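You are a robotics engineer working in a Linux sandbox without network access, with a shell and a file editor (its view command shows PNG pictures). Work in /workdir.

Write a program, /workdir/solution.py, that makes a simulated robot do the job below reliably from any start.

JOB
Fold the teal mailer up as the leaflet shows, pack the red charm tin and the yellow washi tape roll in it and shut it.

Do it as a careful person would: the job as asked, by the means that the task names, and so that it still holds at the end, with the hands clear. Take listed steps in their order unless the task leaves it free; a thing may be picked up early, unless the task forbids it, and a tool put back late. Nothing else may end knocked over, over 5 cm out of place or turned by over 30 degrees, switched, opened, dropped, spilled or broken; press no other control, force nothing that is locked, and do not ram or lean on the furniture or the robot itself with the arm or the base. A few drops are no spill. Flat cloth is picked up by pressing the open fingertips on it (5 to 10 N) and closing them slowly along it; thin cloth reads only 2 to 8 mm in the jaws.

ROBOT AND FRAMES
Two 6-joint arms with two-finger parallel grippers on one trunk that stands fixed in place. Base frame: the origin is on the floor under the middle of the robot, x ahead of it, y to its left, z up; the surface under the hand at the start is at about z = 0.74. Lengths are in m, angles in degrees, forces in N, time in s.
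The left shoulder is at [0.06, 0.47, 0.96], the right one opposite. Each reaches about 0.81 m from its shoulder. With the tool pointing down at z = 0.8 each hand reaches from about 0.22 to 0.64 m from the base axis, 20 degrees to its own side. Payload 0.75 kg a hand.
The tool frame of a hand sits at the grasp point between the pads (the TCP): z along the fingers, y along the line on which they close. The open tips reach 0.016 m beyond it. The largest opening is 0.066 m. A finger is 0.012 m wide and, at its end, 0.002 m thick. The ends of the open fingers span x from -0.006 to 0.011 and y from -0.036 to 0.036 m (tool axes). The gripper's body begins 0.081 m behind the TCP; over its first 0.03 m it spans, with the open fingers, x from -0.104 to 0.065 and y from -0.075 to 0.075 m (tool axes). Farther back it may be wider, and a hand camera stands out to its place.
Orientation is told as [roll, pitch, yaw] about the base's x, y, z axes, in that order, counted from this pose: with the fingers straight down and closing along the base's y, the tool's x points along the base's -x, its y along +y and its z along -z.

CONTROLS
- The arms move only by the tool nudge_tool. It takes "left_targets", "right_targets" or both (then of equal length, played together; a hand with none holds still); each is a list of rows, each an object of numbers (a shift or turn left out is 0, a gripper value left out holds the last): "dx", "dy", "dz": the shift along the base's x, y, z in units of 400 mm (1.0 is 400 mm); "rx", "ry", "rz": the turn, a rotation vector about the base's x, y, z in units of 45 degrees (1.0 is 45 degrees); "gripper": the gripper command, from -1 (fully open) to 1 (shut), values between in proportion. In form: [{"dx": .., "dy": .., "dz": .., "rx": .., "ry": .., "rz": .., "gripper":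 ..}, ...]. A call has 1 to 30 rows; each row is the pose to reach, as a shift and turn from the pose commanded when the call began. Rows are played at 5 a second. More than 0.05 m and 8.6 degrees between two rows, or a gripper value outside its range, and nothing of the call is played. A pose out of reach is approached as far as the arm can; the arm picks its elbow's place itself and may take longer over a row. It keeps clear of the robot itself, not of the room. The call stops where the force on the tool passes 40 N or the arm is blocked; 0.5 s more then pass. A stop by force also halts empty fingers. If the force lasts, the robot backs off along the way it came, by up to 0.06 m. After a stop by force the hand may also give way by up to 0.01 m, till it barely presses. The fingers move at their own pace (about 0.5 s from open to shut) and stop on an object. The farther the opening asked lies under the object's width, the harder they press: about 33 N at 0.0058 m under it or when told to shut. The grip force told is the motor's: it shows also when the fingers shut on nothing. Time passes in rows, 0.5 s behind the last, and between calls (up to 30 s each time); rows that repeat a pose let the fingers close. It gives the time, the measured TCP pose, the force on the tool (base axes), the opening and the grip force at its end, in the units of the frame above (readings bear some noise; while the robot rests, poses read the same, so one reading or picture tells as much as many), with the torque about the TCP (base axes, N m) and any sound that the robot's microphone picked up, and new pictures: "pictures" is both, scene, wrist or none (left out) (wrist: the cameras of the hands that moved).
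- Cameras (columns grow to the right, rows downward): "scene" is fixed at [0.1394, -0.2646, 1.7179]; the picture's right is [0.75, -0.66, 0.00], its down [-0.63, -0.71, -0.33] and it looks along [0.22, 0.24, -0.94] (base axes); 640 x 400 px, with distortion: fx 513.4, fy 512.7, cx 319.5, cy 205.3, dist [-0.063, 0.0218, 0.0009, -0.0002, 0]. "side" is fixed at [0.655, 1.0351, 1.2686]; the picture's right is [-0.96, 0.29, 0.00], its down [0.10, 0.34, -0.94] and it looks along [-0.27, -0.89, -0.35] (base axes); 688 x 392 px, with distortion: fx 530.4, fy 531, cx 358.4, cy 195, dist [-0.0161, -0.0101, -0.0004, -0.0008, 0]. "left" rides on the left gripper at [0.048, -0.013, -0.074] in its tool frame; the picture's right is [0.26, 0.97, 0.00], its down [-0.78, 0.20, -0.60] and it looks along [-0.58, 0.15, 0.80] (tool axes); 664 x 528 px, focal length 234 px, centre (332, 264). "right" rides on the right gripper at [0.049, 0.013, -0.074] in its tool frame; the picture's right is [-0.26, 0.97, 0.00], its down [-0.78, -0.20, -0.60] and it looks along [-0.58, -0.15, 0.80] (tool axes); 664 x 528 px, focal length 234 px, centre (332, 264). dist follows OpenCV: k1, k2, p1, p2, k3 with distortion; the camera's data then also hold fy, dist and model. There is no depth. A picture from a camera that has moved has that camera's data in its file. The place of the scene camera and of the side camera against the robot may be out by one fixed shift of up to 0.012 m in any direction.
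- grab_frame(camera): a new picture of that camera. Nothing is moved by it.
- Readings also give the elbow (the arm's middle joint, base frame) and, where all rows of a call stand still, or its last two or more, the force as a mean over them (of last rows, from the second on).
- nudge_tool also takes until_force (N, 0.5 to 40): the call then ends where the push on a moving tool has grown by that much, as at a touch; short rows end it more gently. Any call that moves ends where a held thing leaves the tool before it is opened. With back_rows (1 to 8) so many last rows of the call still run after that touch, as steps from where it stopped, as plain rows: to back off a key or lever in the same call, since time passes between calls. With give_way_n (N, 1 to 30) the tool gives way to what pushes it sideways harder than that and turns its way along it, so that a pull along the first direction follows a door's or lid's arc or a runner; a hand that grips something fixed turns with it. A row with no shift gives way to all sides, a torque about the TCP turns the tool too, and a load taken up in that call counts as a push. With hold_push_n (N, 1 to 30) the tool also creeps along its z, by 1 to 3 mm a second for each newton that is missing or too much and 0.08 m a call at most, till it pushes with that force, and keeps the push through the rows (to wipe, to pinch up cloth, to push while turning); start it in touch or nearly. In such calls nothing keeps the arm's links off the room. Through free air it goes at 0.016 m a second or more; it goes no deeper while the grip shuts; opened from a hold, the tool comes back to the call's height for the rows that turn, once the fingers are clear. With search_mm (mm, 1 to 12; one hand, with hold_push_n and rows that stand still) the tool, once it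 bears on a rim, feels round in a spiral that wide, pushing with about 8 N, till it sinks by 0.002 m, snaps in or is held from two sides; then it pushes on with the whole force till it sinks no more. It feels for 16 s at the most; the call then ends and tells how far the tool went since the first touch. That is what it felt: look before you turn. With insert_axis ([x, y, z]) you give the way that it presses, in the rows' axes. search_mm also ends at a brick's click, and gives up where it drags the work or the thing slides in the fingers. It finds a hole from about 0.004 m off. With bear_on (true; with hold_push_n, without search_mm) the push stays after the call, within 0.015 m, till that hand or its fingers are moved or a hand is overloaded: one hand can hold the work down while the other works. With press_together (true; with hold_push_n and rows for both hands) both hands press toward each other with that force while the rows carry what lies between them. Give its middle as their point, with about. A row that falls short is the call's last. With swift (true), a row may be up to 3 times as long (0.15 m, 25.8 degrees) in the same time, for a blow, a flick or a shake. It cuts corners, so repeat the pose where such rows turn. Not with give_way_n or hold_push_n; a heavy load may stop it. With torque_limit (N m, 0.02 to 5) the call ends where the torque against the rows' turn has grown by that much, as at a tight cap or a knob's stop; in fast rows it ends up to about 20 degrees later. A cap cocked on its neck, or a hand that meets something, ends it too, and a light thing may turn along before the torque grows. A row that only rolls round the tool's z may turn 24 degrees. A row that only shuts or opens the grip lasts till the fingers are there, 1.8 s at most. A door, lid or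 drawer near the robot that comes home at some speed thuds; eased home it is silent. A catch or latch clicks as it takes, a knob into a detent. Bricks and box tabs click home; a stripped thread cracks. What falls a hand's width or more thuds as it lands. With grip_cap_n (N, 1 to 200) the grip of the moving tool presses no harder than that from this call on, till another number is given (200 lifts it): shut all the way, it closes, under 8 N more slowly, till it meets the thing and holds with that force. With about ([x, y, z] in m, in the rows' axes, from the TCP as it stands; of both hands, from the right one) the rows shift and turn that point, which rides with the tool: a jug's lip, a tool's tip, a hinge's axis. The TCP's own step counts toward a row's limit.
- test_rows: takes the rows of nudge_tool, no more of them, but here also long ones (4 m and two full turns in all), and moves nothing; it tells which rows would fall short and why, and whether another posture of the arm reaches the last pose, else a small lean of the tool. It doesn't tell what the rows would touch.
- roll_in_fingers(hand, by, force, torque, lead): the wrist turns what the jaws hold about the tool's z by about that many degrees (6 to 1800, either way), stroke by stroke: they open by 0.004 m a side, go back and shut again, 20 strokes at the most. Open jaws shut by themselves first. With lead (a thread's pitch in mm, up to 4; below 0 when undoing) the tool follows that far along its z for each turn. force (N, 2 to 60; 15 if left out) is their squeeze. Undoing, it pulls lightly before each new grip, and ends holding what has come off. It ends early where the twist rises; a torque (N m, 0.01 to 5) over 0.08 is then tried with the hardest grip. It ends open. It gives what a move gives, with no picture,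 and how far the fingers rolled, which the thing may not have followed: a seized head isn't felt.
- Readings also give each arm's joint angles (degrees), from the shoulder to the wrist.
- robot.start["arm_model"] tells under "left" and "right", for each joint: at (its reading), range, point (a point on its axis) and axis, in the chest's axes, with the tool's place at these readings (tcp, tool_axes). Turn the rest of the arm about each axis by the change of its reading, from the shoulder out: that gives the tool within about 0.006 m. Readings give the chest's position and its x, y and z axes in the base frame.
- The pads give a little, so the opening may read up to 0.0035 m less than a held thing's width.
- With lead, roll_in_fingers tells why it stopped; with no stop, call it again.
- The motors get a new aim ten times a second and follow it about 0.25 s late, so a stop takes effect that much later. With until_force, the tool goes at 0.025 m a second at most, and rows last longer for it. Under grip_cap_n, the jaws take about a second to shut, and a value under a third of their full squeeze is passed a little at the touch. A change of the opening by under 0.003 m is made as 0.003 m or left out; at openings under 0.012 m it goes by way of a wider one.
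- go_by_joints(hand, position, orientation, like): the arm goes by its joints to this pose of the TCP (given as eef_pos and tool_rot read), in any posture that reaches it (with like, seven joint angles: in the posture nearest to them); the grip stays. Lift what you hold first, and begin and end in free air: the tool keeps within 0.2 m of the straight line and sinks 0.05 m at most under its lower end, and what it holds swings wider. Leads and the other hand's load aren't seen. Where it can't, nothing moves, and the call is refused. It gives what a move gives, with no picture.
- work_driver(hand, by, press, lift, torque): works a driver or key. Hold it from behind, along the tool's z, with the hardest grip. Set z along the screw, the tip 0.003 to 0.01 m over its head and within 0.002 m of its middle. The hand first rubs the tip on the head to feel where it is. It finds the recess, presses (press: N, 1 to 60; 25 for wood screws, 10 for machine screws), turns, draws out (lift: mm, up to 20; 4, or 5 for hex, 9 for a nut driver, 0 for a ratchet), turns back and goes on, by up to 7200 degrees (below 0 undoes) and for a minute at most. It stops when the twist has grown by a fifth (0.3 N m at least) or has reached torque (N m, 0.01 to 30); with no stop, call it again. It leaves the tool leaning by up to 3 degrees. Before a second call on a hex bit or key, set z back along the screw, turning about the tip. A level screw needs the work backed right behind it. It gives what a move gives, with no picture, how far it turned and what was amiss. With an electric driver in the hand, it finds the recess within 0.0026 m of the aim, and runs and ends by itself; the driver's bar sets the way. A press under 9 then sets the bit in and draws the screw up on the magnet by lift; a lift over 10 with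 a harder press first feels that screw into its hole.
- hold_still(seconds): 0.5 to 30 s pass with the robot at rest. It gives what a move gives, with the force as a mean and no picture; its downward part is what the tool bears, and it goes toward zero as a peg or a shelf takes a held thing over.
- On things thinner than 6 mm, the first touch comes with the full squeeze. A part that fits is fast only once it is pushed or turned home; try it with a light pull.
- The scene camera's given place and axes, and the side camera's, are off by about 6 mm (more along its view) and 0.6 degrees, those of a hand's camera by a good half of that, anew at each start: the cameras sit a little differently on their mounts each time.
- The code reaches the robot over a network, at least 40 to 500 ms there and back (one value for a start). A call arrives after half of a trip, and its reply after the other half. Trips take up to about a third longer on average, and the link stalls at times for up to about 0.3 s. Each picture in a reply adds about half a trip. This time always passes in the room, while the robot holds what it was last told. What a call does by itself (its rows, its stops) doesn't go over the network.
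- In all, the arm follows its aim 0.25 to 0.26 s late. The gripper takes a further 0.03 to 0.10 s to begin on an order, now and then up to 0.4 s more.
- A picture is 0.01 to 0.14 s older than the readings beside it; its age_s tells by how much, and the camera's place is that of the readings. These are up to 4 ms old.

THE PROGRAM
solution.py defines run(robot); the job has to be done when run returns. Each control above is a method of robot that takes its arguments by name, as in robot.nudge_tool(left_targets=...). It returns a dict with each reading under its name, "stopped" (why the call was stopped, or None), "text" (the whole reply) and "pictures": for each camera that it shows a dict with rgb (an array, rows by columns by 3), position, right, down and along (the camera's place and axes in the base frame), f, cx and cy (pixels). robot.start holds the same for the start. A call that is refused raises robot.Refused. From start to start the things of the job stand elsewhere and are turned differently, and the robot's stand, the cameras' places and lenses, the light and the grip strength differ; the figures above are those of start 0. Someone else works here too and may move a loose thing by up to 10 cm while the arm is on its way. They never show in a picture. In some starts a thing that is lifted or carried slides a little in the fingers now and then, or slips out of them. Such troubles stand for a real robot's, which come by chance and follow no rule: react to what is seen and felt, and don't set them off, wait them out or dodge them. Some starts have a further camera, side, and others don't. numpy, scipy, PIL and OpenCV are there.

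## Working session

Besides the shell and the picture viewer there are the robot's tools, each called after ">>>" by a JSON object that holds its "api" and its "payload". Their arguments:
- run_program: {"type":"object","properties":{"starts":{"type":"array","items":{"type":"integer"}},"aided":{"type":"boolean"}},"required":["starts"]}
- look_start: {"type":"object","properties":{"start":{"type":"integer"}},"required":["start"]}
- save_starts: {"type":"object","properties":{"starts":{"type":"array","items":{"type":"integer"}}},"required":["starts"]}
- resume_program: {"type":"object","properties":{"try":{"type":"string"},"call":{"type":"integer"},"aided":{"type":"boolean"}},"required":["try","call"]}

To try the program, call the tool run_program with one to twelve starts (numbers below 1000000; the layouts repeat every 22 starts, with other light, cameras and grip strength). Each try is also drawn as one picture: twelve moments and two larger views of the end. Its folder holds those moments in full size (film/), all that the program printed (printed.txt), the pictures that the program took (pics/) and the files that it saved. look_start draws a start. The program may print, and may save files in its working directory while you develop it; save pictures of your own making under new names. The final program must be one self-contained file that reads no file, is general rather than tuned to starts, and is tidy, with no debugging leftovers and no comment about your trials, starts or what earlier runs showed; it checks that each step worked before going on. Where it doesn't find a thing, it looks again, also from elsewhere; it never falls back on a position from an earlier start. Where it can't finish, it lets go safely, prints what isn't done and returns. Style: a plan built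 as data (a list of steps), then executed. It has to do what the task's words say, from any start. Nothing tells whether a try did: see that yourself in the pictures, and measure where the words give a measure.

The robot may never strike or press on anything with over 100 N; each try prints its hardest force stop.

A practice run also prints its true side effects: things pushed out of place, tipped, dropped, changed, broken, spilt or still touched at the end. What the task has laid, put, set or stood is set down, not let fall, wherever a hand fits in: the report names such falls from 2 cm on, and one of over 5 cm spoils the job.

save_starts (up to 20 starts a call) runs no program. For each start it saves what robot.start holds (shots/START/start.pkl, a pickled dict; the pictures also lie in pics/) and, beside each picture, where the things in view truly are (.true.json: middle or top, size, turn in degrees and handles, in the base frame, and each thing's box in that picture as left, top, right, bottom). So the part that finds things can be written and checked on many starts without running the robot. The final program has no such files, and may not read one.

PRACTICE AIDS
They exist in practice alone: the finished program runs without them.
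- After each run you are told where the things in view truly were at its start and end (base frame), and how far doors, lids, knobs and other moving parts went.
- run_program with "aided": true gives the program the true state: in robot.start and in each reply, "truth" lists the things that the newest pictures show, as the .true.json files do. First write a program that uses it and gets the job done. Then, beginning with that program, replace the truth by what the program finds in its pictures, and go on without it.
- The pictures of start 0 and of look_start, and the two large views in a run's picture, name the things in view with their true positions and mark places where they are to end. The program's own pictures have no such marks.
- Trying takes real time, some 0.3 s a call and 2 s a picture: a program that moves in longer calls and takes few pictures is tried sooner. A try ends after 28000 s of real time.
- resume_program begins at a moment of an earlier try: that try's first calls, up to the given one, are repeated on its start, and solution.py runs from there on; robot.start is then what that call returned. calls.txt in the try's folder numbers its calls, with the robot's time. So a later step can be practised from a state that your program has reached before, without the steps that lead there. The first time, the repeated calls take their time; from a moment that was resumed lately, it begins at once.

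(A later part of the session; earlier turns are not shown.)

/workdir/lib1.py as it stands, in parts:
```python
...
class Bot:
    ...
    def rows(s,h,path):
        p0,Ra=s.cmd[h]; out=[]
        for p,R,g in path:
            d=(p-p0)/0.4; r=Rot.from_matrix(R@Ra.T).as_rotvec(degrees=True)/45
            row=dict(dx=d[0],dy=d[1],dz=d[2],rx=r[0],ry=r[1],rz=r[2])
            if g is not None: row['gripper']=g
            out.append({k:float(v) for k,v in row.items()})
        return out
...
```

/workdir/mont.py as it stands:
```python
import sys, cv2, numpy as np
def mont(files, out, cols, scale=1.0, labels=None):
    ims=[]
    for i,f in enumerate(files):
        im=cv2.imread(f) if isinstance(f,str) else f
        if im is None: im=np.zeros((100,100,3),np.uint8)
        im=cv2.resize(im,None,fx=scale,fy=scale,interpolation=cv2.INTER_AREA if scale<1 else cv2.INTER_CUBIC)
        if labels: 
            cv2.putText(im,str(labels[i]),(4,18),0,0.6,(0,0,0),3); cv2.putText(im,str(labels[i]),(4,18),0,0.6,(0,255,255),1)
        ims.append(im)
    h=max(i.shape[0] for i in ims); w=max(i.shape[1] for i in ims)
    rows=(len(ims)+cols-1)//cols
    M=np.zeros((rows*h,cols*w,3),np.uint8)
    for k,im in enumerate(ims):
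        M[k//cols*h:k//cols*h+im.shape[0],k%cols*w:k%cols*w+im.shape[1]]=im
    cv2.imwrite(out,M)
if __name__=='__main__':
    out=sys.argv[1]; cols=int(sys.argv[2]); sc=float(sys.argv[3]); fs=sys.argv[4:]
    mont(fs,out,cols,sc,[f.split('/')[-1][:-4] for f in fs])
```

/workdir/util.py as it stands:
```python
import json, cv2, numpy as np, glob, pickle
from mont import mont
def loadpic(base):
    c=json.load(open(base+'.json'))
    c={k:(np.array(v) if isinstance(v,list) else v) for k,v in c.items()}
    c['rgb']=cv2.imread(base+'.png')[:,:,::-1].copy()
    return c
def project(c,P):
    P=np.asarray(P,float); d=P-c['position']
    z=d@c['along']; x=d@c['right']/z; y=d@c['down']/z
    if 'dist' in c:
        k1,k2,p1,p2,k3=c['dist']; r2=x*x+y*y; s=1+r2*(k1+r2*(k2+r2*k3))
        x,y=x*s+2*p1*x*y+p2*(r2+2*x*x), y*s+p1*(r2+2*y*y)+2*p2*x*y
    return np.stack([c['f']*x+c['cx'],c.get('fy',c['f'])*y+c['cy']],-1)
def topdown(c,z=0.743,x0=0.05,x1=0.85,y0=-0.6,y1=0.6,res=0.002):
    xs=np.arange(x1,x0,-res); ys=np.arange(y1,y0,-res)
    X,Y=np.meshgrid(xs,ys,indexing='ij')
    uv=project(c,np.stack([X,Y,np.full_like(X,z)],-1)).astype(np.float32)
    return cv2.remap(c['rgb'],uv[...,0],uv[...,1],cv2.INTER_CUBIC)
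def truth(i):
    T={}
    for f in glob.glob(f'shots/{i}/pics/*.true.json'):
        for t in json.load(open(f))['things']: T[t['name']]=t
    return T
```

```bash
cd /workdir; cat > lib3.py <<'EOF'
import numpy as np, cv2, pickle, time, os
from scipy.spatial.transform import Rotation as Rot
np.set_printoptions(precision=1, suppress=True, linewidth=200)
R0=np.diag([-1.,1.,-1.])
X,Y,Z=np.eye(3)
def rot(ax,deg): return Rot.from_rotvec(np.asarray(ax,float)*np.radians(deg)).as_matrix()
def rpy2R(r): return Rot.from_euler('xyz',r,degrees=True).as_matrix()@R0
def cs(a): return np.cos(np.radians(a))
def sn(a): return np.sin(np.radians(a))
SIDES=('left','right'); SGN={'left':1,'right':-1}
TIP=np.array([0.002,0,0.016])
SH={'left':np.array([0.06,0.47,0.96]),'right':np.array([0.06,-0.47,0.96])}
L1,L2,L3=0.3059,0.3003,0.1997
KP=np.array([70,265,227,25,60,15.])
def ik(h,p,R,near=None):
    w=p-L3*R[:,2]-SH[h]; az=np.arctan2(w[1],w[0]); r=np.hypot(w[0],w[1]); d=min(np.linalg.norm(w),L1+L2-1e-6)
    a=np.arctan2(r,w[2])-np.arccos((L1**2+d**2-L2**2)/(2*L1*d))
    b=np.arctan2(r,w[2])+np.arccos((L2**2+d**2-L1**2)/(2*L2*d))
    q2=np.degrees(a)-11.31; q4=np.degrees(b)-q2
    F=rot(Z,np.degrees(az))@rot(Y,np.degrees(b))
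    q5,q6,q7=Rot.from_matrix(F.T@R).as_euler('ZYZ',degrees=True); s=-SGN[h]
    q=np.array([s*np.degrees(az),q2,q4,s*q5,q6,s*q7])
    if near is None: return q
    c=[near+(x-near+180)%360-180 for x in (q,q*[1,1,1,1,-1,1]+[0,0,0,180,0,180])]
    return min(c,key=lambda x:np.abs(x-near).sum())
def chain(h,q):
    s=-SGN[h]; A=rot(Z,s*q[0]); y=A[:,1]; o=SH[h]
    e=o+A@rot(Y,q[1]+11.31)@Z*L1; F=A@rot(Y,q[1]+q[2]); w=e+F[:,2]*L2
    G=F@rot(Z,s*q[3]); H=G@rot(Y,q[4]); R=H@rot(Z,s*q[5])
    return np.array([s*Z,y,y,s*F[:,2],G[:,1],s*H[:,2]]),np.array([o,o,e,w,w,w]),w+L3*R[:,2],R
def fk(h,q): return chain(h,q)[2:]
def torques(h,q,at,F,M=(0,0,0)):
    ax,pt,p,R=chain(h,q); return np.cross(ax,p+R@at-pt)@F+ax@np.array(M,float)
SHORT={'front wall':'F','back wall':'B','lid':'Lid','tuck flap':'T','left front ear':'eLF','right front ear':'eRF','left back ear':'eLB','right back ear':'eRB','left outer wall':'oL','left wall top':'tL','left inner wall':'iL','right outer wall':'oR','right wall top':'tR','right inner wall':'iR','left lid wing':'wL','right lid wing':'wR'}
def ori(lean_az,lean,spin=0):
    return rot(rot(Z,lean_az)@Y,lean)@rot(Z,spin)@R0
def slerp(Ra,Rb,t): return Rot.from_rotvec(t*Rot.from_matrix(Rb@Ra.T).as_rotvec()).as_matrix()@Ra
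def W(p,R,g=None,y=0,F=(0,0,0),M=(0,0,0)):
    """waypoint: tip (mm), axes, grip command, finger offset (mm), force and moment exerted"""
    return dict(p=np.array(p,float),R=R,g=g,y=y,F=np.array(F,float),M=np.array(M,float))
def opening(mm): return 1-mm/33
class Bot:
    def __init__(s,robot):
        s.r=robot; s.last=robot.start; s.truth={}; s.note(s.last); s.log=[]
        s.variant=int(os.getcwd().split('start')[-1].split('_')[0])//22
        s.sag={h:np.array([0,1.1,0.3,0,0.05,0]) for h in SIDES}
        s.band={h:np.array([0.1,0.85,0.5,0.3,0.25,0.2]) for h in SIDES}
        s.off={h:np.zeros(3) for h in SIDES}; s.cmd={}; s.aim={}; s.q={}; s.dir={}; s.load={}
        for h in SIDES: s.resync(h,sag=True)
        if os.path.exists('/workdir/resume.pkl') and robot.start['clock']>0:
            st=pickle.load(open('/workdir/resume.pkl','rb'))
            for k,v in st.items(): setattr(s,k,v)
            s.note(s.last)
        else: s.frame(); s.n=0
        s.hist={}
    def keep(s):
        s.n+=1
        s.hist[s.n]=pickle.loads(pickle.dumps({k:getattr(s,k) for k in ('sag','band','off','cmd','aim','q','dir','o','M','n','truth','load')}))
        s.log.append({h:dict(qc=ik(h,*s.cmd[h],s.qm(h)),q=s.qm(h),f=s.last[h+'_wrist_force'],m=s.last[h+'_moment']) for h in SIDES})
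        pickle.dump(s.hist,open('hist.pkl','wb')); pickle.dump(s.log,open('log.pkl','wb'))
    def resync(s,h,sag=False):
        s.aim[h]=(s.pos(h),s.R(h)); s.q[h]=s.qm(h); s.dir[h]=np.zeros(6); s.load[h]=np.zeros(9)
        s.cmd[h]=fk(h,s.q[h]-s.sag[h]) if sag else s.aim[h]
    def home(s,h,p,R):
        rpy=Rot.from_matrix(R@R0).as_euler('xyz',degrees=True); q=ik(h,p,R)
        s.note(s.r.go_by_joints(hand=h,position=list(map(float,p)),orientation=rpy.tolist(),like=np.insert(q,2,0).tolist()))
        s.resync(h); s.cmd[h]=(np.array(p,float),R); s.keep()
    def qm(s,h): return ik(h,s.pos(h),s.R(h),np.array(s.last[h+'_joint angles'])[[0,1,3,4,5,6]])
    def frame(s):
        m=s.truth['teal mailer']; s.o=np.array(m['centre'][:2]+[0.74]); s.M=rot(Z,(m['yaw']+180)%180-90)
    def note(s,rep):
        if 'left_eef_pos' in rep: s.last=rep
        s.fresh=[]
        for t in rep.get('truth',[]) or []:
            s.truth[t['name']]=t; s.fresh.append(t['name'])
    def ang(s,k): return next(s.truth['teal mailer '+n]['now'] for n in SHORT if SHORT[n]==k)
    def pos(s,h): return np.array(s.last[h+'_eef_pos'])
    def R(s,h): return rpy2R(s.last[h+'_tool_rot'])
    def tip(s,h,y=0): return s.M.T@(s.pos(h)+s.R(h)@(TIP+[0,y/1000,0])-s.o)*1000-s.off[h]
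    def lag(s,h): return s.M.T@(s.pos(h)+s.R(h)@TIP-s.aim[h][0]-s.aim[h][1]@TIP)*1000
    def force(s,h):
        """force exerted, from the joints' deflection"""
        q=s.qm(h); tau=KP*np.radians(ik(h,*s.cmd[h],q)+s.sag[h]-s.band[h]*s.dir[h]-q)
        J=np.array([torques(h,q,s.load[h][6:] if s.load[h][8] else TIP,e) for e in np.eye(3)]).T; w=1/(KP*s.band[h])
        return s.M.T@np.linalg.lstsq(J*w[:,None],tau*w,rcond=None)[0]
    def pose(s,h,w):
        R=s.M@w['R']; at=TIP+[0,w['y']/1000,0]
        return s.o+s.M@(w['p']+s.off[h])/1000-R@at,R,np.r_[s.M@w['F'],s.M@w['M'],at]
    def show(s,tag='',hands=SIDES):
        m=s.truth['teal mailer']
        a=' '.join(f"{SHORT[n[12:]]}={s.truth[n]['now']:.0f}" for n in sorted(s.fresh) if n[12:] in SHORT and abs(s.truth[n]['now'])>1.5)
        d=s.M.T@(np.array(m['centre'])-s.o)*1000
        I=lambda v:','.join(f'{x:.0f}' for x in np.round(v)+0)
        t=' '.join(f"{h[0]}:e({I(s.lag(h))}) F({I(s.force(h))})" for h in hands)
        print(f"{s.n} {tag}|{t}|{I(d)} y{(m['yaw']+180)%180-90-np.degrees(np.arctan2(s.M[1,0],s.M[0,0])):.0f}"+(f" t{m['tilt']}" if m['tilt'] else '')+f"|{a}")
    def play(s,paths,learn=False,**kw):
        n=max(len(p) for p in paths.values())
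        paths={h:p+[p[-1]]*(n-len(p)) for h,p in paths.items()}
        for i in range(0,n,30):
            k2=dict(kw); rows={}; new={}
            if i+30<n: k2.pop('pictures',None)
            for h,path in paths.items():
                q,dr=s.q[h],s.dir[h]; p0,Ra=s.cmd[h]; out=[]; run=np.zeros(6)
                for p,R,g,ld in path[i:i+30]:
                    q1=ik(h,p,R,q); dq=q1-q; dr=np.clip(dr+dq/0.1,-1,1); q=q1; run=np.where(run*dq<0,dq,run+dq)
                    pc,Rc=fk(h,q-s.sag[h]+s.band[h]*dr+np.degrees(torques(h,q,ld[6:],ld[:3],ld[3:6])/KP))
                    row=dict(zip(('dx','dy','dz','rx','ry','rz'),map(float,np.r_[(pc-p0)/0.4,Rot.from_matrix(Rc@Ra.T).as_rotvec(degrees=True)/45])))
                    if g is not None: row['gripper']=float(g)
                    out.append(row)
                rows[h+'_targets']=out; new[h]=(q,dr,(pc,Rc),(p,R),ld,run)
            rep=s.r.nudge_tool(**rows,**k2); s.note(rep)
            bad=False
            for l in rep['text'].split('\n'):
                if 'reach' in l or 'sound' in l or 'heard' in l or 'click' in l: print('  !',l[:150])
                bad|='out of reach' in l
            for h in paths: s.q[h],s.dir[h],s.cmd[h],s.aim[h],s.load[h]=new[h][:5]
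            if rep['stopped'] or bad:
                print('  STOPPED',str(rep['stopped'])[:90])
                for h in SIDES if rep['stopped'] else paths: s.resync(h)
                s.keep(); break
            if learn and i+30>=n:
                for h in paths:
                    e=(s.qm(h)-s.q[h])*(np.abs(new[h][5])>1.0)*0.35
                    e=np.clip(e,-0.3,0.3); s.sag[h]=s.sag[h]+e; s.band[h]=np.maximum(s.band[h]-e*s.dir[h],0.05)
            s.keep()
        return rep
    def go(s,step=25,astep=6,fstep=3,rest=1,**kw):
        tg={h:kw.pop(h) for h in SIDES if h in kw}
        tg={h:(t if isinstance(t,list) else [t]) for h,t in tg.items()}
        N=max(len(t) for t in tg.values()); tg={h:t+[t[-1]]*(N-len(t)) for h,t in tg.items()}
        paths={h:[] for h in tg}; cur={h:(*s.aim[h],s.load[h]) for h in tg}
        for k in range(N):
            nxt={h:s.pose(h,t[k]) for h,t in tg.items()}
            n=int(np.ceil(max(max(np.linalg.norm(nxt[h][0]-cur[h][0])*1000/step,np.degrees(Rot.from_matrix(nxt[h][1]@cur[h][1].T).magnitude())/astep,np.linalg.norm((nxt[h][2]-cur[h][2])[:3]*[1,1,0.5])/fstep,0.5) for h in tg)))
            for h,t in tg.items():
                (p0,Ra,la),(p,R,lb)=cur[h],nxt[h]; at=lb[6:]
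                for j in range(1,n+1):
                    a=j/n; Rj=slerp(Ra,R,a); paths[h].append(((p0+Ra@at)*(1-a)+(p+R@at)*a-Rj@at,Rj,t[k]['g'],np.r_[(la*(1-a)+lb*a)[:6],at]))
                cur[h]=nxt[h]
        return s.play({h:p+[p[-1]]*rest for h,p in paths.items()},**kw)
    def snap(s,cam):
        s.note(s.r.grab_frame(camera=cam)); s.keep()
    def park(s):
        for h in SIDES: s.home(h,np.array([0.33,SGN[h]*0.25,0.95]),R0)
EOF
cat > e7.py <<'EOF'
def run(robot):
    b=Bot(robot); b.park(); b.snap('scene')
    if b.variant==0:
        R={'left':ori(90,10),'right':ori(-90,10)}; P={'left':(60,175,0),'right':(60,-175,0)}
        P={h:np.array(p)+[30,0,0] for h,p in P.items()}
        b.go(**{h:W(P[h]+[0,0,20],R[h],-1,-33*-SGN[h]*1) for h in SIDES},learn=True)
        b.go(**{h:W(P[h]+[0,0,20],R[h],1) for h in SIDES})
        b.go(**{h:W(P[h],R[h],1,F=(0,0,-15)) for h in SIDES},step=6); b.show('down')
        for F in ((6,0,-15),(-6,0,-15),(0,6,-15),(0,-6,-15),(0,0,-22),(0,0,-8),(5,5,-15),(-5,-5,-15),(5,-5,-15),(-5,5,-15)):
            b.go(**{h:W(P[h],R[h],1,F=np.array(F)*[1,SGN[h],1]) for h in SIDES},rest=3); b.show(str(F))
        return
    RL=ori(90,15); RR=ori(-90,12); yy=-33
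    hv=-100 if b.variant==1 else -60
    RL=ori(90,25)
    b.go(left=W((0,hv,20),RL,1),right=W((0,-226,60),RR,-1,yy),learn=True)
    b.go(left=W((0,hv,3),RL,1,F=(0,0,-12)),right=W((0,-226,20),RR,-1,yy),step=7); b.frame()
    b.go(right=W((0,-224,-4),RR,-1,yy),step=6); b.show('touch'); b.off['right'][2]+=b.tip('right',yy)[2]
    b.go(right=W((0,-211,0),RR,-1,yy),step=4)
    def arc(a,fa,ft): return W((0,-150-62*cs(a),62*sn(a)),RR,-1,yy,F=(0,fa*cs(a)+ft*sn(a),-fa*sn(a)+ft*cs(a)))
    for a in (0,5,10,20,30,45,60,75):
        ft=min(a/20,1)*2.5; fa=8
        w=arc(a,fa,ft)
        b.go(right=w,left=W((0,hv,3),RL,1,F=(0,-w['F'][1]*0.6,-12)),step=4); b.show(f'a {a}')
    b.snap('side')
    b.go(right=W((0,-175,85),RR,-1,yy),left=W((0,hv,3),RL,1,F=(0,0,-12)),step=15); b.go(right=W((0,-220,85),RR,-1,yy)); b.show('release',[]); b.snap('side')
    robot.hold_still(seconds=3); b.snap('side'); b.show('later',[])
EOF
cat lib3.py e7.py > solution.py; rm -f resume.pkl; python3 - <<'EOF'
from util import *
for i in range(22):
    m=truth(i)['teal mailer']; print(i,m['centre'][:2],m['yaw'],end='; ')
EOF
```

```text
0 [0.265, -0.062] -81.0; 1 [0.331, -0.11] -109.0; 2 [0.383, -0.106] -102.0; 3 [0.296, 0.088] -108.0; 4 [0.344, 0.051] -91.0; 5 [0.373, 0.094] -82.0; 6 [0.287, 0.017] -77.0; 7 [0.342, 0.126] -76.0; 8 [0.37, 0.025] -124.0; 9 [0.344, -0.039] -98.0; 10 [0.367, 0.106] -78.0; 11 [0.306, -0.002] -63.0; 12 [0.35, -0.04] -82.0; 13 [0.254, -0.015] -82.0; 14 [0.339, 0.015] -92.0; 15 [0.265, -0.03] -79.0; 16 [0.349, 0.088] -80.0; 17 [0.31, -0.105] -86.0; 18 [0.248, 0.009] -98.0; 19 [0.351, 0.036] -95.0; 20 [0.298, -0.004] -97.0; 21 [0.249, -0.054] -106.0; 
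```

>>> {"api": "run_program", "payload": {"starts": [4,26], "aided": true}}

```text
start 4: the program ran to its end; ended at 29 s after 16 calls; force stops 1, the hardest at 40 N; side effects: none; picture: runs/014_start4/film.png
truly, at the start (base frame, m): teal mailer middle [0.344, 0.051, 0.741], turned -91.0 degrees; red charm tin middle [0.48, -0.298, 0.749], turned -87.0 degrees; teal mailer inside top [0.348, 0.051, 0.743], turned -91.0 degrees; yellow washi tape roll middle [0.433, 0.339, 0.748], turned -84.0 degrees; teal mailer right inner wall middle [0.342, -0.132, 0.741], turned to 0.0 degrees (shut 90.0, open 0.0); teal mailer right wall top middle [0.342, -0.1, 0.741], turned to 0.0 degrees (shut 90.0, open 0.0); teal mailer right outer wall middle [0.343, -0.067, 0.741], turned to -0.0 degrees (shut 90.0, open 0.0); teal mailer right front ear middle [0.258, -0.058, 0.741], turned to -0.0 degrees (shut 90.0, open 0.0); teal mailer right back ear middle [0.427, -0.06, 0.741], turned to 0.0 degrees (shut 90.0, open 0.0); teal mailer left inner wall middle [0.346, 0.234, 0.741], turned to 0.0 degrees (shut 90.0, open 0.0); teal mailer left wall top middle [0.345, 0.202, 0.741], turned to 0.0 degrees (shut 90.0, open 0.0); teal mailer left outer wall middle [0.345, 0.169, 0.741], turned to -0.0 degrees (shut 90.0, open 0.0); teal mailer left back ear middle [0.43, 0.16, 0.741], turned to 0.0 degrees (shut 90.0, open 0.0); teal mailer left front ear middle [0.26, 0.162, 0.741], turned to -0.0 degrees (shut 90.0, open 0.0); teal mailer front wall middle [0.258, 0.052, 0.741], turned to 0.0 degrees (shut 90.0, open 0.0); teal mailer right lid wing middle [0.514, -0.049, 0.741], turned to 0.0 degrees (shut 90.0, open 0.0)
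truly, at the end (base frame, m): teal mailer middle [0.344, 0.051, 0.741], turned -91.0 degrees; red charm tin middle [0.48, -0.298, 0.749], turned -87.0 degrees; teal mailer inside top [0.348, 0.051, 0.743], turned -91.0 degrees; yellow washi tape roll middle [0.433, 0.339, 0.748], turned -84.0 degrees; teal mailer left back ear middle [0.43, 0.16, 0.741], turned to 0.0 degrees (shut 90.0, open 0.0); teal mailer right back ear middle [0.427, -0.06, 0.741], turned to 0.0 degrees (shut 90.0, open 0.0); teal mailer left inner wall middle [0.346, 0.234, 0.741], turned to 0.0 degrees (shut 90.0, open 0.0); teal mailer right inner wall middle [0.342, -0.132, 0.741], turned to 0.0 degrees (shut 90.0, open 0.0); teal mailer left wall top middle [0.345, 0.202, 0.741], turned to 0.0 degrees (shut 90.0, open 0.0); teal mailer right wall top middle [0.342, -0.1, 0.741], turned to 0.0 degrees (shut 90.0, open 0.0); teal mailer left outer wall middle [0.345, 0.169, 0.741], turned to -0.0 degrees (shut 90.0, open 0.0); teal mailer left lid wing middle [0.516, 0.148, 0.741], turned to 0.0 degrees (shut 90.0, open 0.0); teal mailer right lid wing middle [0.514, -0.049, 0.741], turned to 0.0 degrees (shut 90.0, open 0.0); teal mailer right outer wall middle [0.343, -0.067, 0.741], turned to -0.0 degrees (shut 90.0, open 0.0); teal mailer back wall middle [0.43, 0.05, 0.741], turned to -0.0 degrees (shut 90.0, open 0.0); teal mailer left front ear middle [0.26, 0.162, 0.741], turned to -0.0 degrees (shut 90.0, open 0.0)
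truly, parts that move: teal mailer right inner wall turns from 90 (shut) to 0 (open) degrees: 0 at the start, 0 to 0 on the way, 0 at the end; teal mailer right wall top turns from 90 (shut) to 0 (open) degrees: 0 at the start, 0 to 0 on the way, 0 at the end; teal mailer right outer wall turns from 90 (shut) to 0 (open) degrees: -0 at the start, -0 to -0 on the way, -0 at the end; teal mailer right front ear turns from 90 (shut) to 0 (open) degrees: -0 at the start, -0 to -0 on the way, -0 at the end; teal mailer right back ear turns from 90 (shut) to 0 (open) degrees: 0 at the start, 0 to 0 on the way, 0 at the end; teal mailer left inner wall turns from 90 (shut) to 0 (open) degrees: 0 at the start, 0 to 0 on the way, 0 at the end; teal mailer left wall top turns from 90 (shut) to 0 (open) degrees: 0 at the start, 0 to 0 on the way, 0 at the end; teal mailer left outer wall turns from 90 (shut) to 0 (open) degrees: -0 at the start, -0 to -0 on the way, -0 at the end
6 down|l:e(-5,6,0) F(4,-3,-17) r:e(-5,-5,-2) F(1,1,-9)|0,0,1 y0|
  STOPPED stopped in row 6 (left hand): the force on the tool passed its limit at 40 N (the readings
7 (6, 0, -15)|l:e(0,0,0) F(0,0,-2) r:e(0,0,0) F(0,0,-4)|0,0,1 y0|
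8 (-6, 0, -15)|l:e(-4,4,1) F(-3,-2,-17) r:e(-8,0,-2) F(-5,-1,-9)|0,0,1 y0|
9 (0, 6, -15)|l:e(-4,5,1) F(4,3,-5) r:e(-8,0,-2) F(2,-7,-6)|0,0,1 y0|
10 (0, -6, -15)|l:e(-4,3,1) F(4,-9,-25) r:e(-7,3,-2) F(-1,3,-8)|0,0,1 y0|
11 (0, 0, -22)|l:e(-4,4,0) F(4,-3,-27) r:e(-7,3,-2) F(-1,-4,-9)|0,0,1 y0|
12 (0, 0, -8)|l:e(-4,3,1) F(4,-3,-13) r:e(1,-3,-2) F(-2,-1,-2)|0,0,1 y0|
13 (5, 5, -15)|l:e(-3,4,0) F(9,3,-2) r:e(2,-4,-2) F(3,-7,-4)|0,0,1 y0|
14 (-5, -5, -15)|l:e(-4,3,1) F(-1,-8,-25) r:e(2,-3,-2) F(-7,5,-15)|0,0,1 y0|
15 (5, -5, -15)|l:e(-1,1,1) F(6,-6,-23) r:e(2,-2,-2) F(1,2,-7)|0,0,1 y0|
16 (-5, 5, -15)|l:e(-2,2,1) F(-3,4,-8) r:e(2,-3,-2) F(-7,-6,-9)|0,0,1 y0|

start 26: the program ran to its end; ended at 30 s after 21 calls; force stops 0; side effects: swap box right side is still touched; picture: runs/014_start26/film.png
truly, at the start (base frame, m): teal mailer middle [0.344, 0.051, 0.741], turned -91.0 degrees; red charm tin middle [0.48, -0.298, 0.749], turned -87.0 degrees; teal mailer inside top [0.348, 0.051, 0.743], turned -91.0 degrees; yellow washi tape roll middle [0.433, 0.339, 0.748], turned -84.0 degrees; teal mailer left inner wall middle [0.346, 0.234, 0.741], turned to 0.0 degrees (shut 90.0, open 0.0); teal mailer left wall top middle [0.345, 0.202, 0.741], turned to 0.0 degrees (shut 90.0, open 0.0); teal mailer left back ear middle [0.43, 0.16, 0.741], turned to 0.0 degrees (shut 90.0, open 0.0); teal mailer left outer wall middle [0.345, 0.169, 0.741], turned to -0.0 degrees (shut 90.0, open 0.0); teal mailer left lid wing middle [0.516, 0.148, 0.741], turned to 0.0 degrees (shut 90.0, open 0.0); teal mailer left front ear middle [0.26, 0.162, 0.741], turned to -0.0 degrees (shut 90.0, open 0.0); teal mailer back wall middle [0.43, 0.05, 0.741],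 turned to -0.0 degrees (shut 90.0, open 0.0); teal mailer lid middle [0.514, 0.049, 0.741], turned to -0.0 degrees (shut 90.0, open 0.0); teal mailer right front ear middle [0.258, -0.058, 0.741], turned to -0.0 degrees (shut 90.0, open 0.0); teal mailer right wall top middle [0.342, -0.1, 0.741], turned to 0.0 degrees (shut 90.0, open 0.0); teal mailer right outer wall middle [0.343, -0.067, 0.741], turned to -0.0 degrees (shut 90.0, open 0.0); teal mailer right inner wall middle [0.342, -0.132, 0.741], turned to 0.0 degrees (shut 90.0, open 0.0)
truly, at the end (base frame, m): teal mailer middle [0.355, 0.055, 0.742], turned -89.0 degrees; red charm tin middle [0.48, -0.298, 0.749], turned -87.0 degrees; teal mailer inside top [0.359, 0.055, 0.743], turned -89.0 degrees; yellow washi tape roll middle [0.433, 0.339, 0.748], turned -84.0 degrees; teal mailer right outer wall middle [0.357, -0.063, 0.741], turned to 0.1 degrees (shut 90.0, open 0.0); teal mailer right wall top middle [0.357, -0.096, 0.742], turned to 1.0 degrees (shut 90.0, open 0.0); teal mailer right front ear middle [0.272, -0.056, 0.742], turned to 0.2 degrees (shut 90.0, open 0.0); teal mailer right back ear middle [0.441, -0.054, 0.742], turned to 0.2 degrees (shut 90.0, open 0.0); teal mailer right inner wall middle [0.357, -0.128, 0.743], turned to 1.1 degrees (shut 90.0, open 0.0); teal mailer front wall middle [0.27, 0.054, 0.742], turned to 0.0 degrees (shut 90.0, open 0.0); teal mailer back wall middle [0.442, 0.056, 0.742], turned to 0.0 degrees (shut 90.0, open 0.0); teal mailer right lid wing middle [0.528, -0.042, 0.742], turned to 0.1 degrees (shut 90.0, open 0.0); teal mailer lid middle [0.526, 0.057, 0.742], turned to -0.0 degrees (shut 90.0, open 0.0); teal mailer left outer wall middle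 [0.354, 0.173, 0.742], turned to 0.0 degrees (shut 90.0, open 0.0); teal mailer left front ear middle [0.27, 0.164, 0.742], turned to 0.0 degrees (shut 90.0, open 0.0); teal mailer left back ear middle [0.439, 0.165, 0.742], turned to 0.0 degrees (shut 90.0, open 0.0)
truly, parts that move: teal mailer left inner wall turns from 90 (shut) to 0 (open) degrees: 0 at the start, 0 to 0 on the way, 0 at the end; teal mailer left wall top turns from 90 (shut) to 0 (open) degrees: 0 at the start, 0 to 0 on the way, 0 at the end; teal mailer left back ear turns from 90 (shut) to 0 (open) degrees: 0 at the start, 0 to 0 on the way, 0 at the end; teal mailer left outer wall turns from 90 (shut) to 0 (open) degrees: -0 at the start, -0 to -0 on the way, 0 at the end; teal mailer left lid wing turns from 90 (shut) to 0 (open) degrees: 0 at the start, 0 to 0 on the way, 0 at the end; teal mailer left front ear turns from 90 (shut) to 0 (open) degrees: -0 at the start, -0 to -0 on the way, 0 at the end; teal mailer back wall turns from 90 (shut) to 0 (open) degrees: -0 at the start, -0 to -0 on the way, 0 at the end; teal mailer lid turns from 90 (shut) to 0 (open) degrees: -0 at the start, -0 to -0 on the way, -0 at the end
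6 touch|l:e(-2,2,1) F(2,-2,-11) r:e(0,0,3) F(2,2,-6)|0,0,2 y0|
8 a 0|l:e(-2,1,1) F(2,-8,-13) r:e(-4,5,2) F(1,7,-1)|0,0,2 y0|
9 a 5|l:e(-2,1,1) F(1,-7,-12) r:e(-2,6,1) F(-2,4,3)|0,-1,2 y0|iR=2 tR=2
10 a 10|l:e(-1,0,1) F(0,-5,-12) r:e(-2,10,4) F(0,3,-1)|0,-2,2 y1|
11 a 20|l:e(-1,0,1) F(0,-5,-11) r:e(-3,11,3) F(1,4,-2)|1,-2,2 y1|
12 a 30|l:e(-1,0,1) F(1,-6,-12) r:e(-4,5,-4) F(-2,3,6)|1,-3,2 y1|
13 a 45|l:e(-1,-1,2) F(0,-5,-13) r:e(-4,-7,-11) F(-4,4,15)|1,-3,2 y1|
14 a 60|l:e(4,1,2) F(0,-5,-16) r:e(1,-18,-16) F(-5,5,17)|5,-1,1 y1|
15 a 75|l:e(12,6,2) F(0,-8,-21) r:e(9,-30,-21) F(-7,7,16)|11,4,1 y2|
18 release||11,4,2 y2|
20 later||11,4,2 y2|
```

```bash
cd /workdir; cat > an2.py <<'EOF'
import pickle,sys
from lib3 import *
np.set_printoptions(precision=2)
for run in sys.argv[1:]:
  log=pickle.load(open(f'runs/{run}/log.pkl','rb'))
  for h in SIDES:
    D=np.array([np.radians(e[h]['qc']-e[h]['q']) for e in log]); T=np.array([-torques(h,e[h]['q'],np.zeros(3),np.array(e[h]['f']),e[h]['m']) for e in log])
    out=[]
    for j in range(6):
        A=np.c_[D[:,j],np.ones(len(D))]; x=np.linalg.lstsq(A,T[:,j],rcond=None)[0]; out.append(f"{x[0]:.0f}/{x[1]:.2f}/{(A@x-T[:,j]).std():.2f}({T[:,j].std():.2f})")
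    print(run,h,*out)
EOF
python3 an2.py 014_start4 014_start26; ls runs/014_start26/film
```

```text
014_start4 left 78/-0.17/0.28(1.71) 164/3.15/1.70(4.18) 316/1.67/0.96(2.64) 51/-0.02/0.14(0.63) 137/0.26/1.20(2.06) -17/-0.04/0.08(0.09)
014_start4 right 76/-0.08/0.40(1.86) 144/2.95/1.97(3.67) 314/1.70/1.20(2.30) 47/-0.20/0.14(0.64) 63/-0.02/1.16(1.33) -7/-0.04/0.06(0.07)
014_start26 left 100/-0.37/0.34(1.20) 237/4.76/1.22(4.18) 372/2.37/0.89(1.85) 27/-0.25/0.22(0.32) 158/0.07/0.80(1.15) 5/0.04/0.08(0.09)
014_start26 right 75/-0.03/0.22(1.72) 132/0.99/2.41(2.91) 272/1.83/1.16(4.55) 81/-0.16/0.32(0.83) 55/-0.41/1.90(1.92) 7/0.03/0.05(0.14)
00_0s.png
01_3s.png
02_3s.png
03_8s.png
04_8s.png
05_14s.png
06_14s.png
07_20s.png
08_20s.png
09_26s.png
10_26s.png
11_30s.png
```

View /workdir/runs/014_start26/film.png

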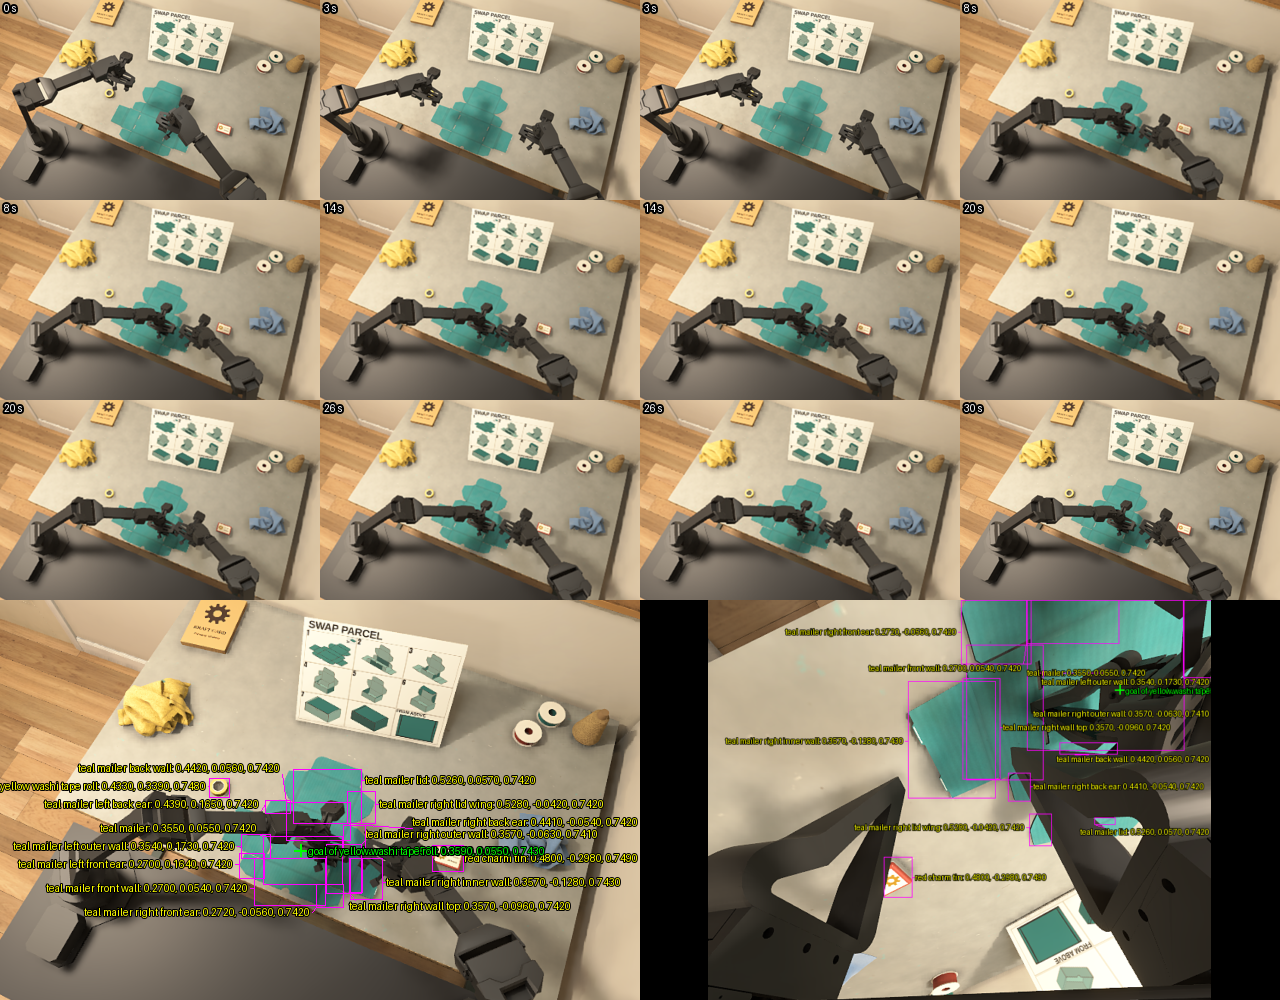

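```bash
cd /workdir; ls runs/014_start26/pics | head; python3 - <<'EOF'
from util import *
import glob
f=sorted(glob.glob('runs/014_start26/pics/*scene.png'))
print(f)
c=loadpic(f[-1][:-4])
im=topdown(c,x0=0.2,x1=0.66,y0=-0.19,y1=0.29,res=0.0005)
cv2.imwrite('v/a.png',im[:,:,::-1])
EOF
```

```text
000_left.json
000_left.png
000_right.json
000_right.png
000_scene.json
000_scene.png
000_side.json
000_side.png
003_scene.json
003_scene.png
['runs/014_start26/pics/000_scene.png', 'runs/014_start26/pics/003_scene.png']
```

View /workdir/v/a.png

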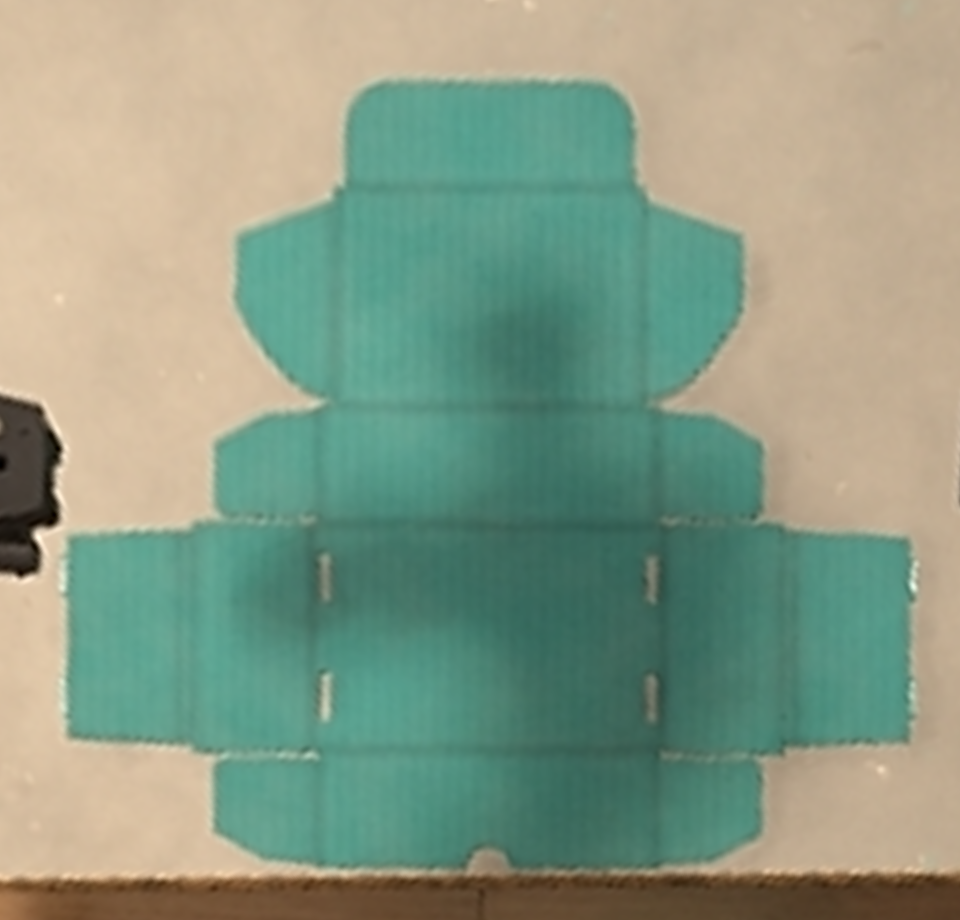

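```bash
cd /workdir; sed -i 's/^KP=.*/KP=np.array([78,180,300,50,80,15.])/' lib3.py
cat > e8.py <<'EOF'
def run(robot):
    b=Bot(robot); b.park(); b.snap('scene')
    RL=ori(90,25); RR=ori(-90,12); yy=-33
    u,hinge,r,fa,ft,hv,top={0:(78,-85,52,6,1.5,50,120),1:(185,-77,52,8,3,50,120),2:(0,-88,124,9,1.5,40,60)}[b.variant]
    H=lambda fy=0: W((u if b.variant!=1 else 150,hv,3),RL,1,F=(0,fy,-13))
    b.go(left=W(H()['p']+[0,0,17],RL,1),right=W((u,hinge-r-8,60),RR,-1,yy),learn=True)
    b.go(left=H(),right=W((u,hinge-r-8,15),RR,-1,yy),step=7); b.frame()
    b.go(right=W((u,hinge-r-8,0),RR,-1,yy,F=(0,0,-6)),step=6); b.show('touch'); b.off['right'][2]+=b.tip('right',yy)[2]
    b.go(right=W((u,hinge-r,0),RR,-1,yy,F=(0,fa+3,-4)),left=H(-fa*0.6),step=4,rest=2); b.show('pre')
    def arc(a,fa,ft): return W((u,hinge-r*cs(a),r*sn(a)),RR,-1,yy,F=(0,fa*cs(a)+ft*sn(a),-fa*sn(a)+ft*cs(a)))
    for a in (3,10,20,30,45,60,75,90,105,120):
        if a>top: break
        w=arc(a,fa,min(a/20,1)*ft)
        b.go(right=w,left=H(-w['F'][1]*0.6),step=4); b.show(f'a {a}')
    b.snap('side')
    p=b.tip('right',yy)
    b.go(right=W(p+[0,0,40],RR,-1,yy),left=H(),step=10); b.show('release',[]); b.go(right=W(p+[0,-100,60],RR,-1,yy)); b.snap('side'); b.show('away',[])
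    robot.hold_still(seconds=3); b.snap('side'); b.show('later',[])
EOF
cat lib3.py e8.py > solution.py
```

```text
(no output)
```

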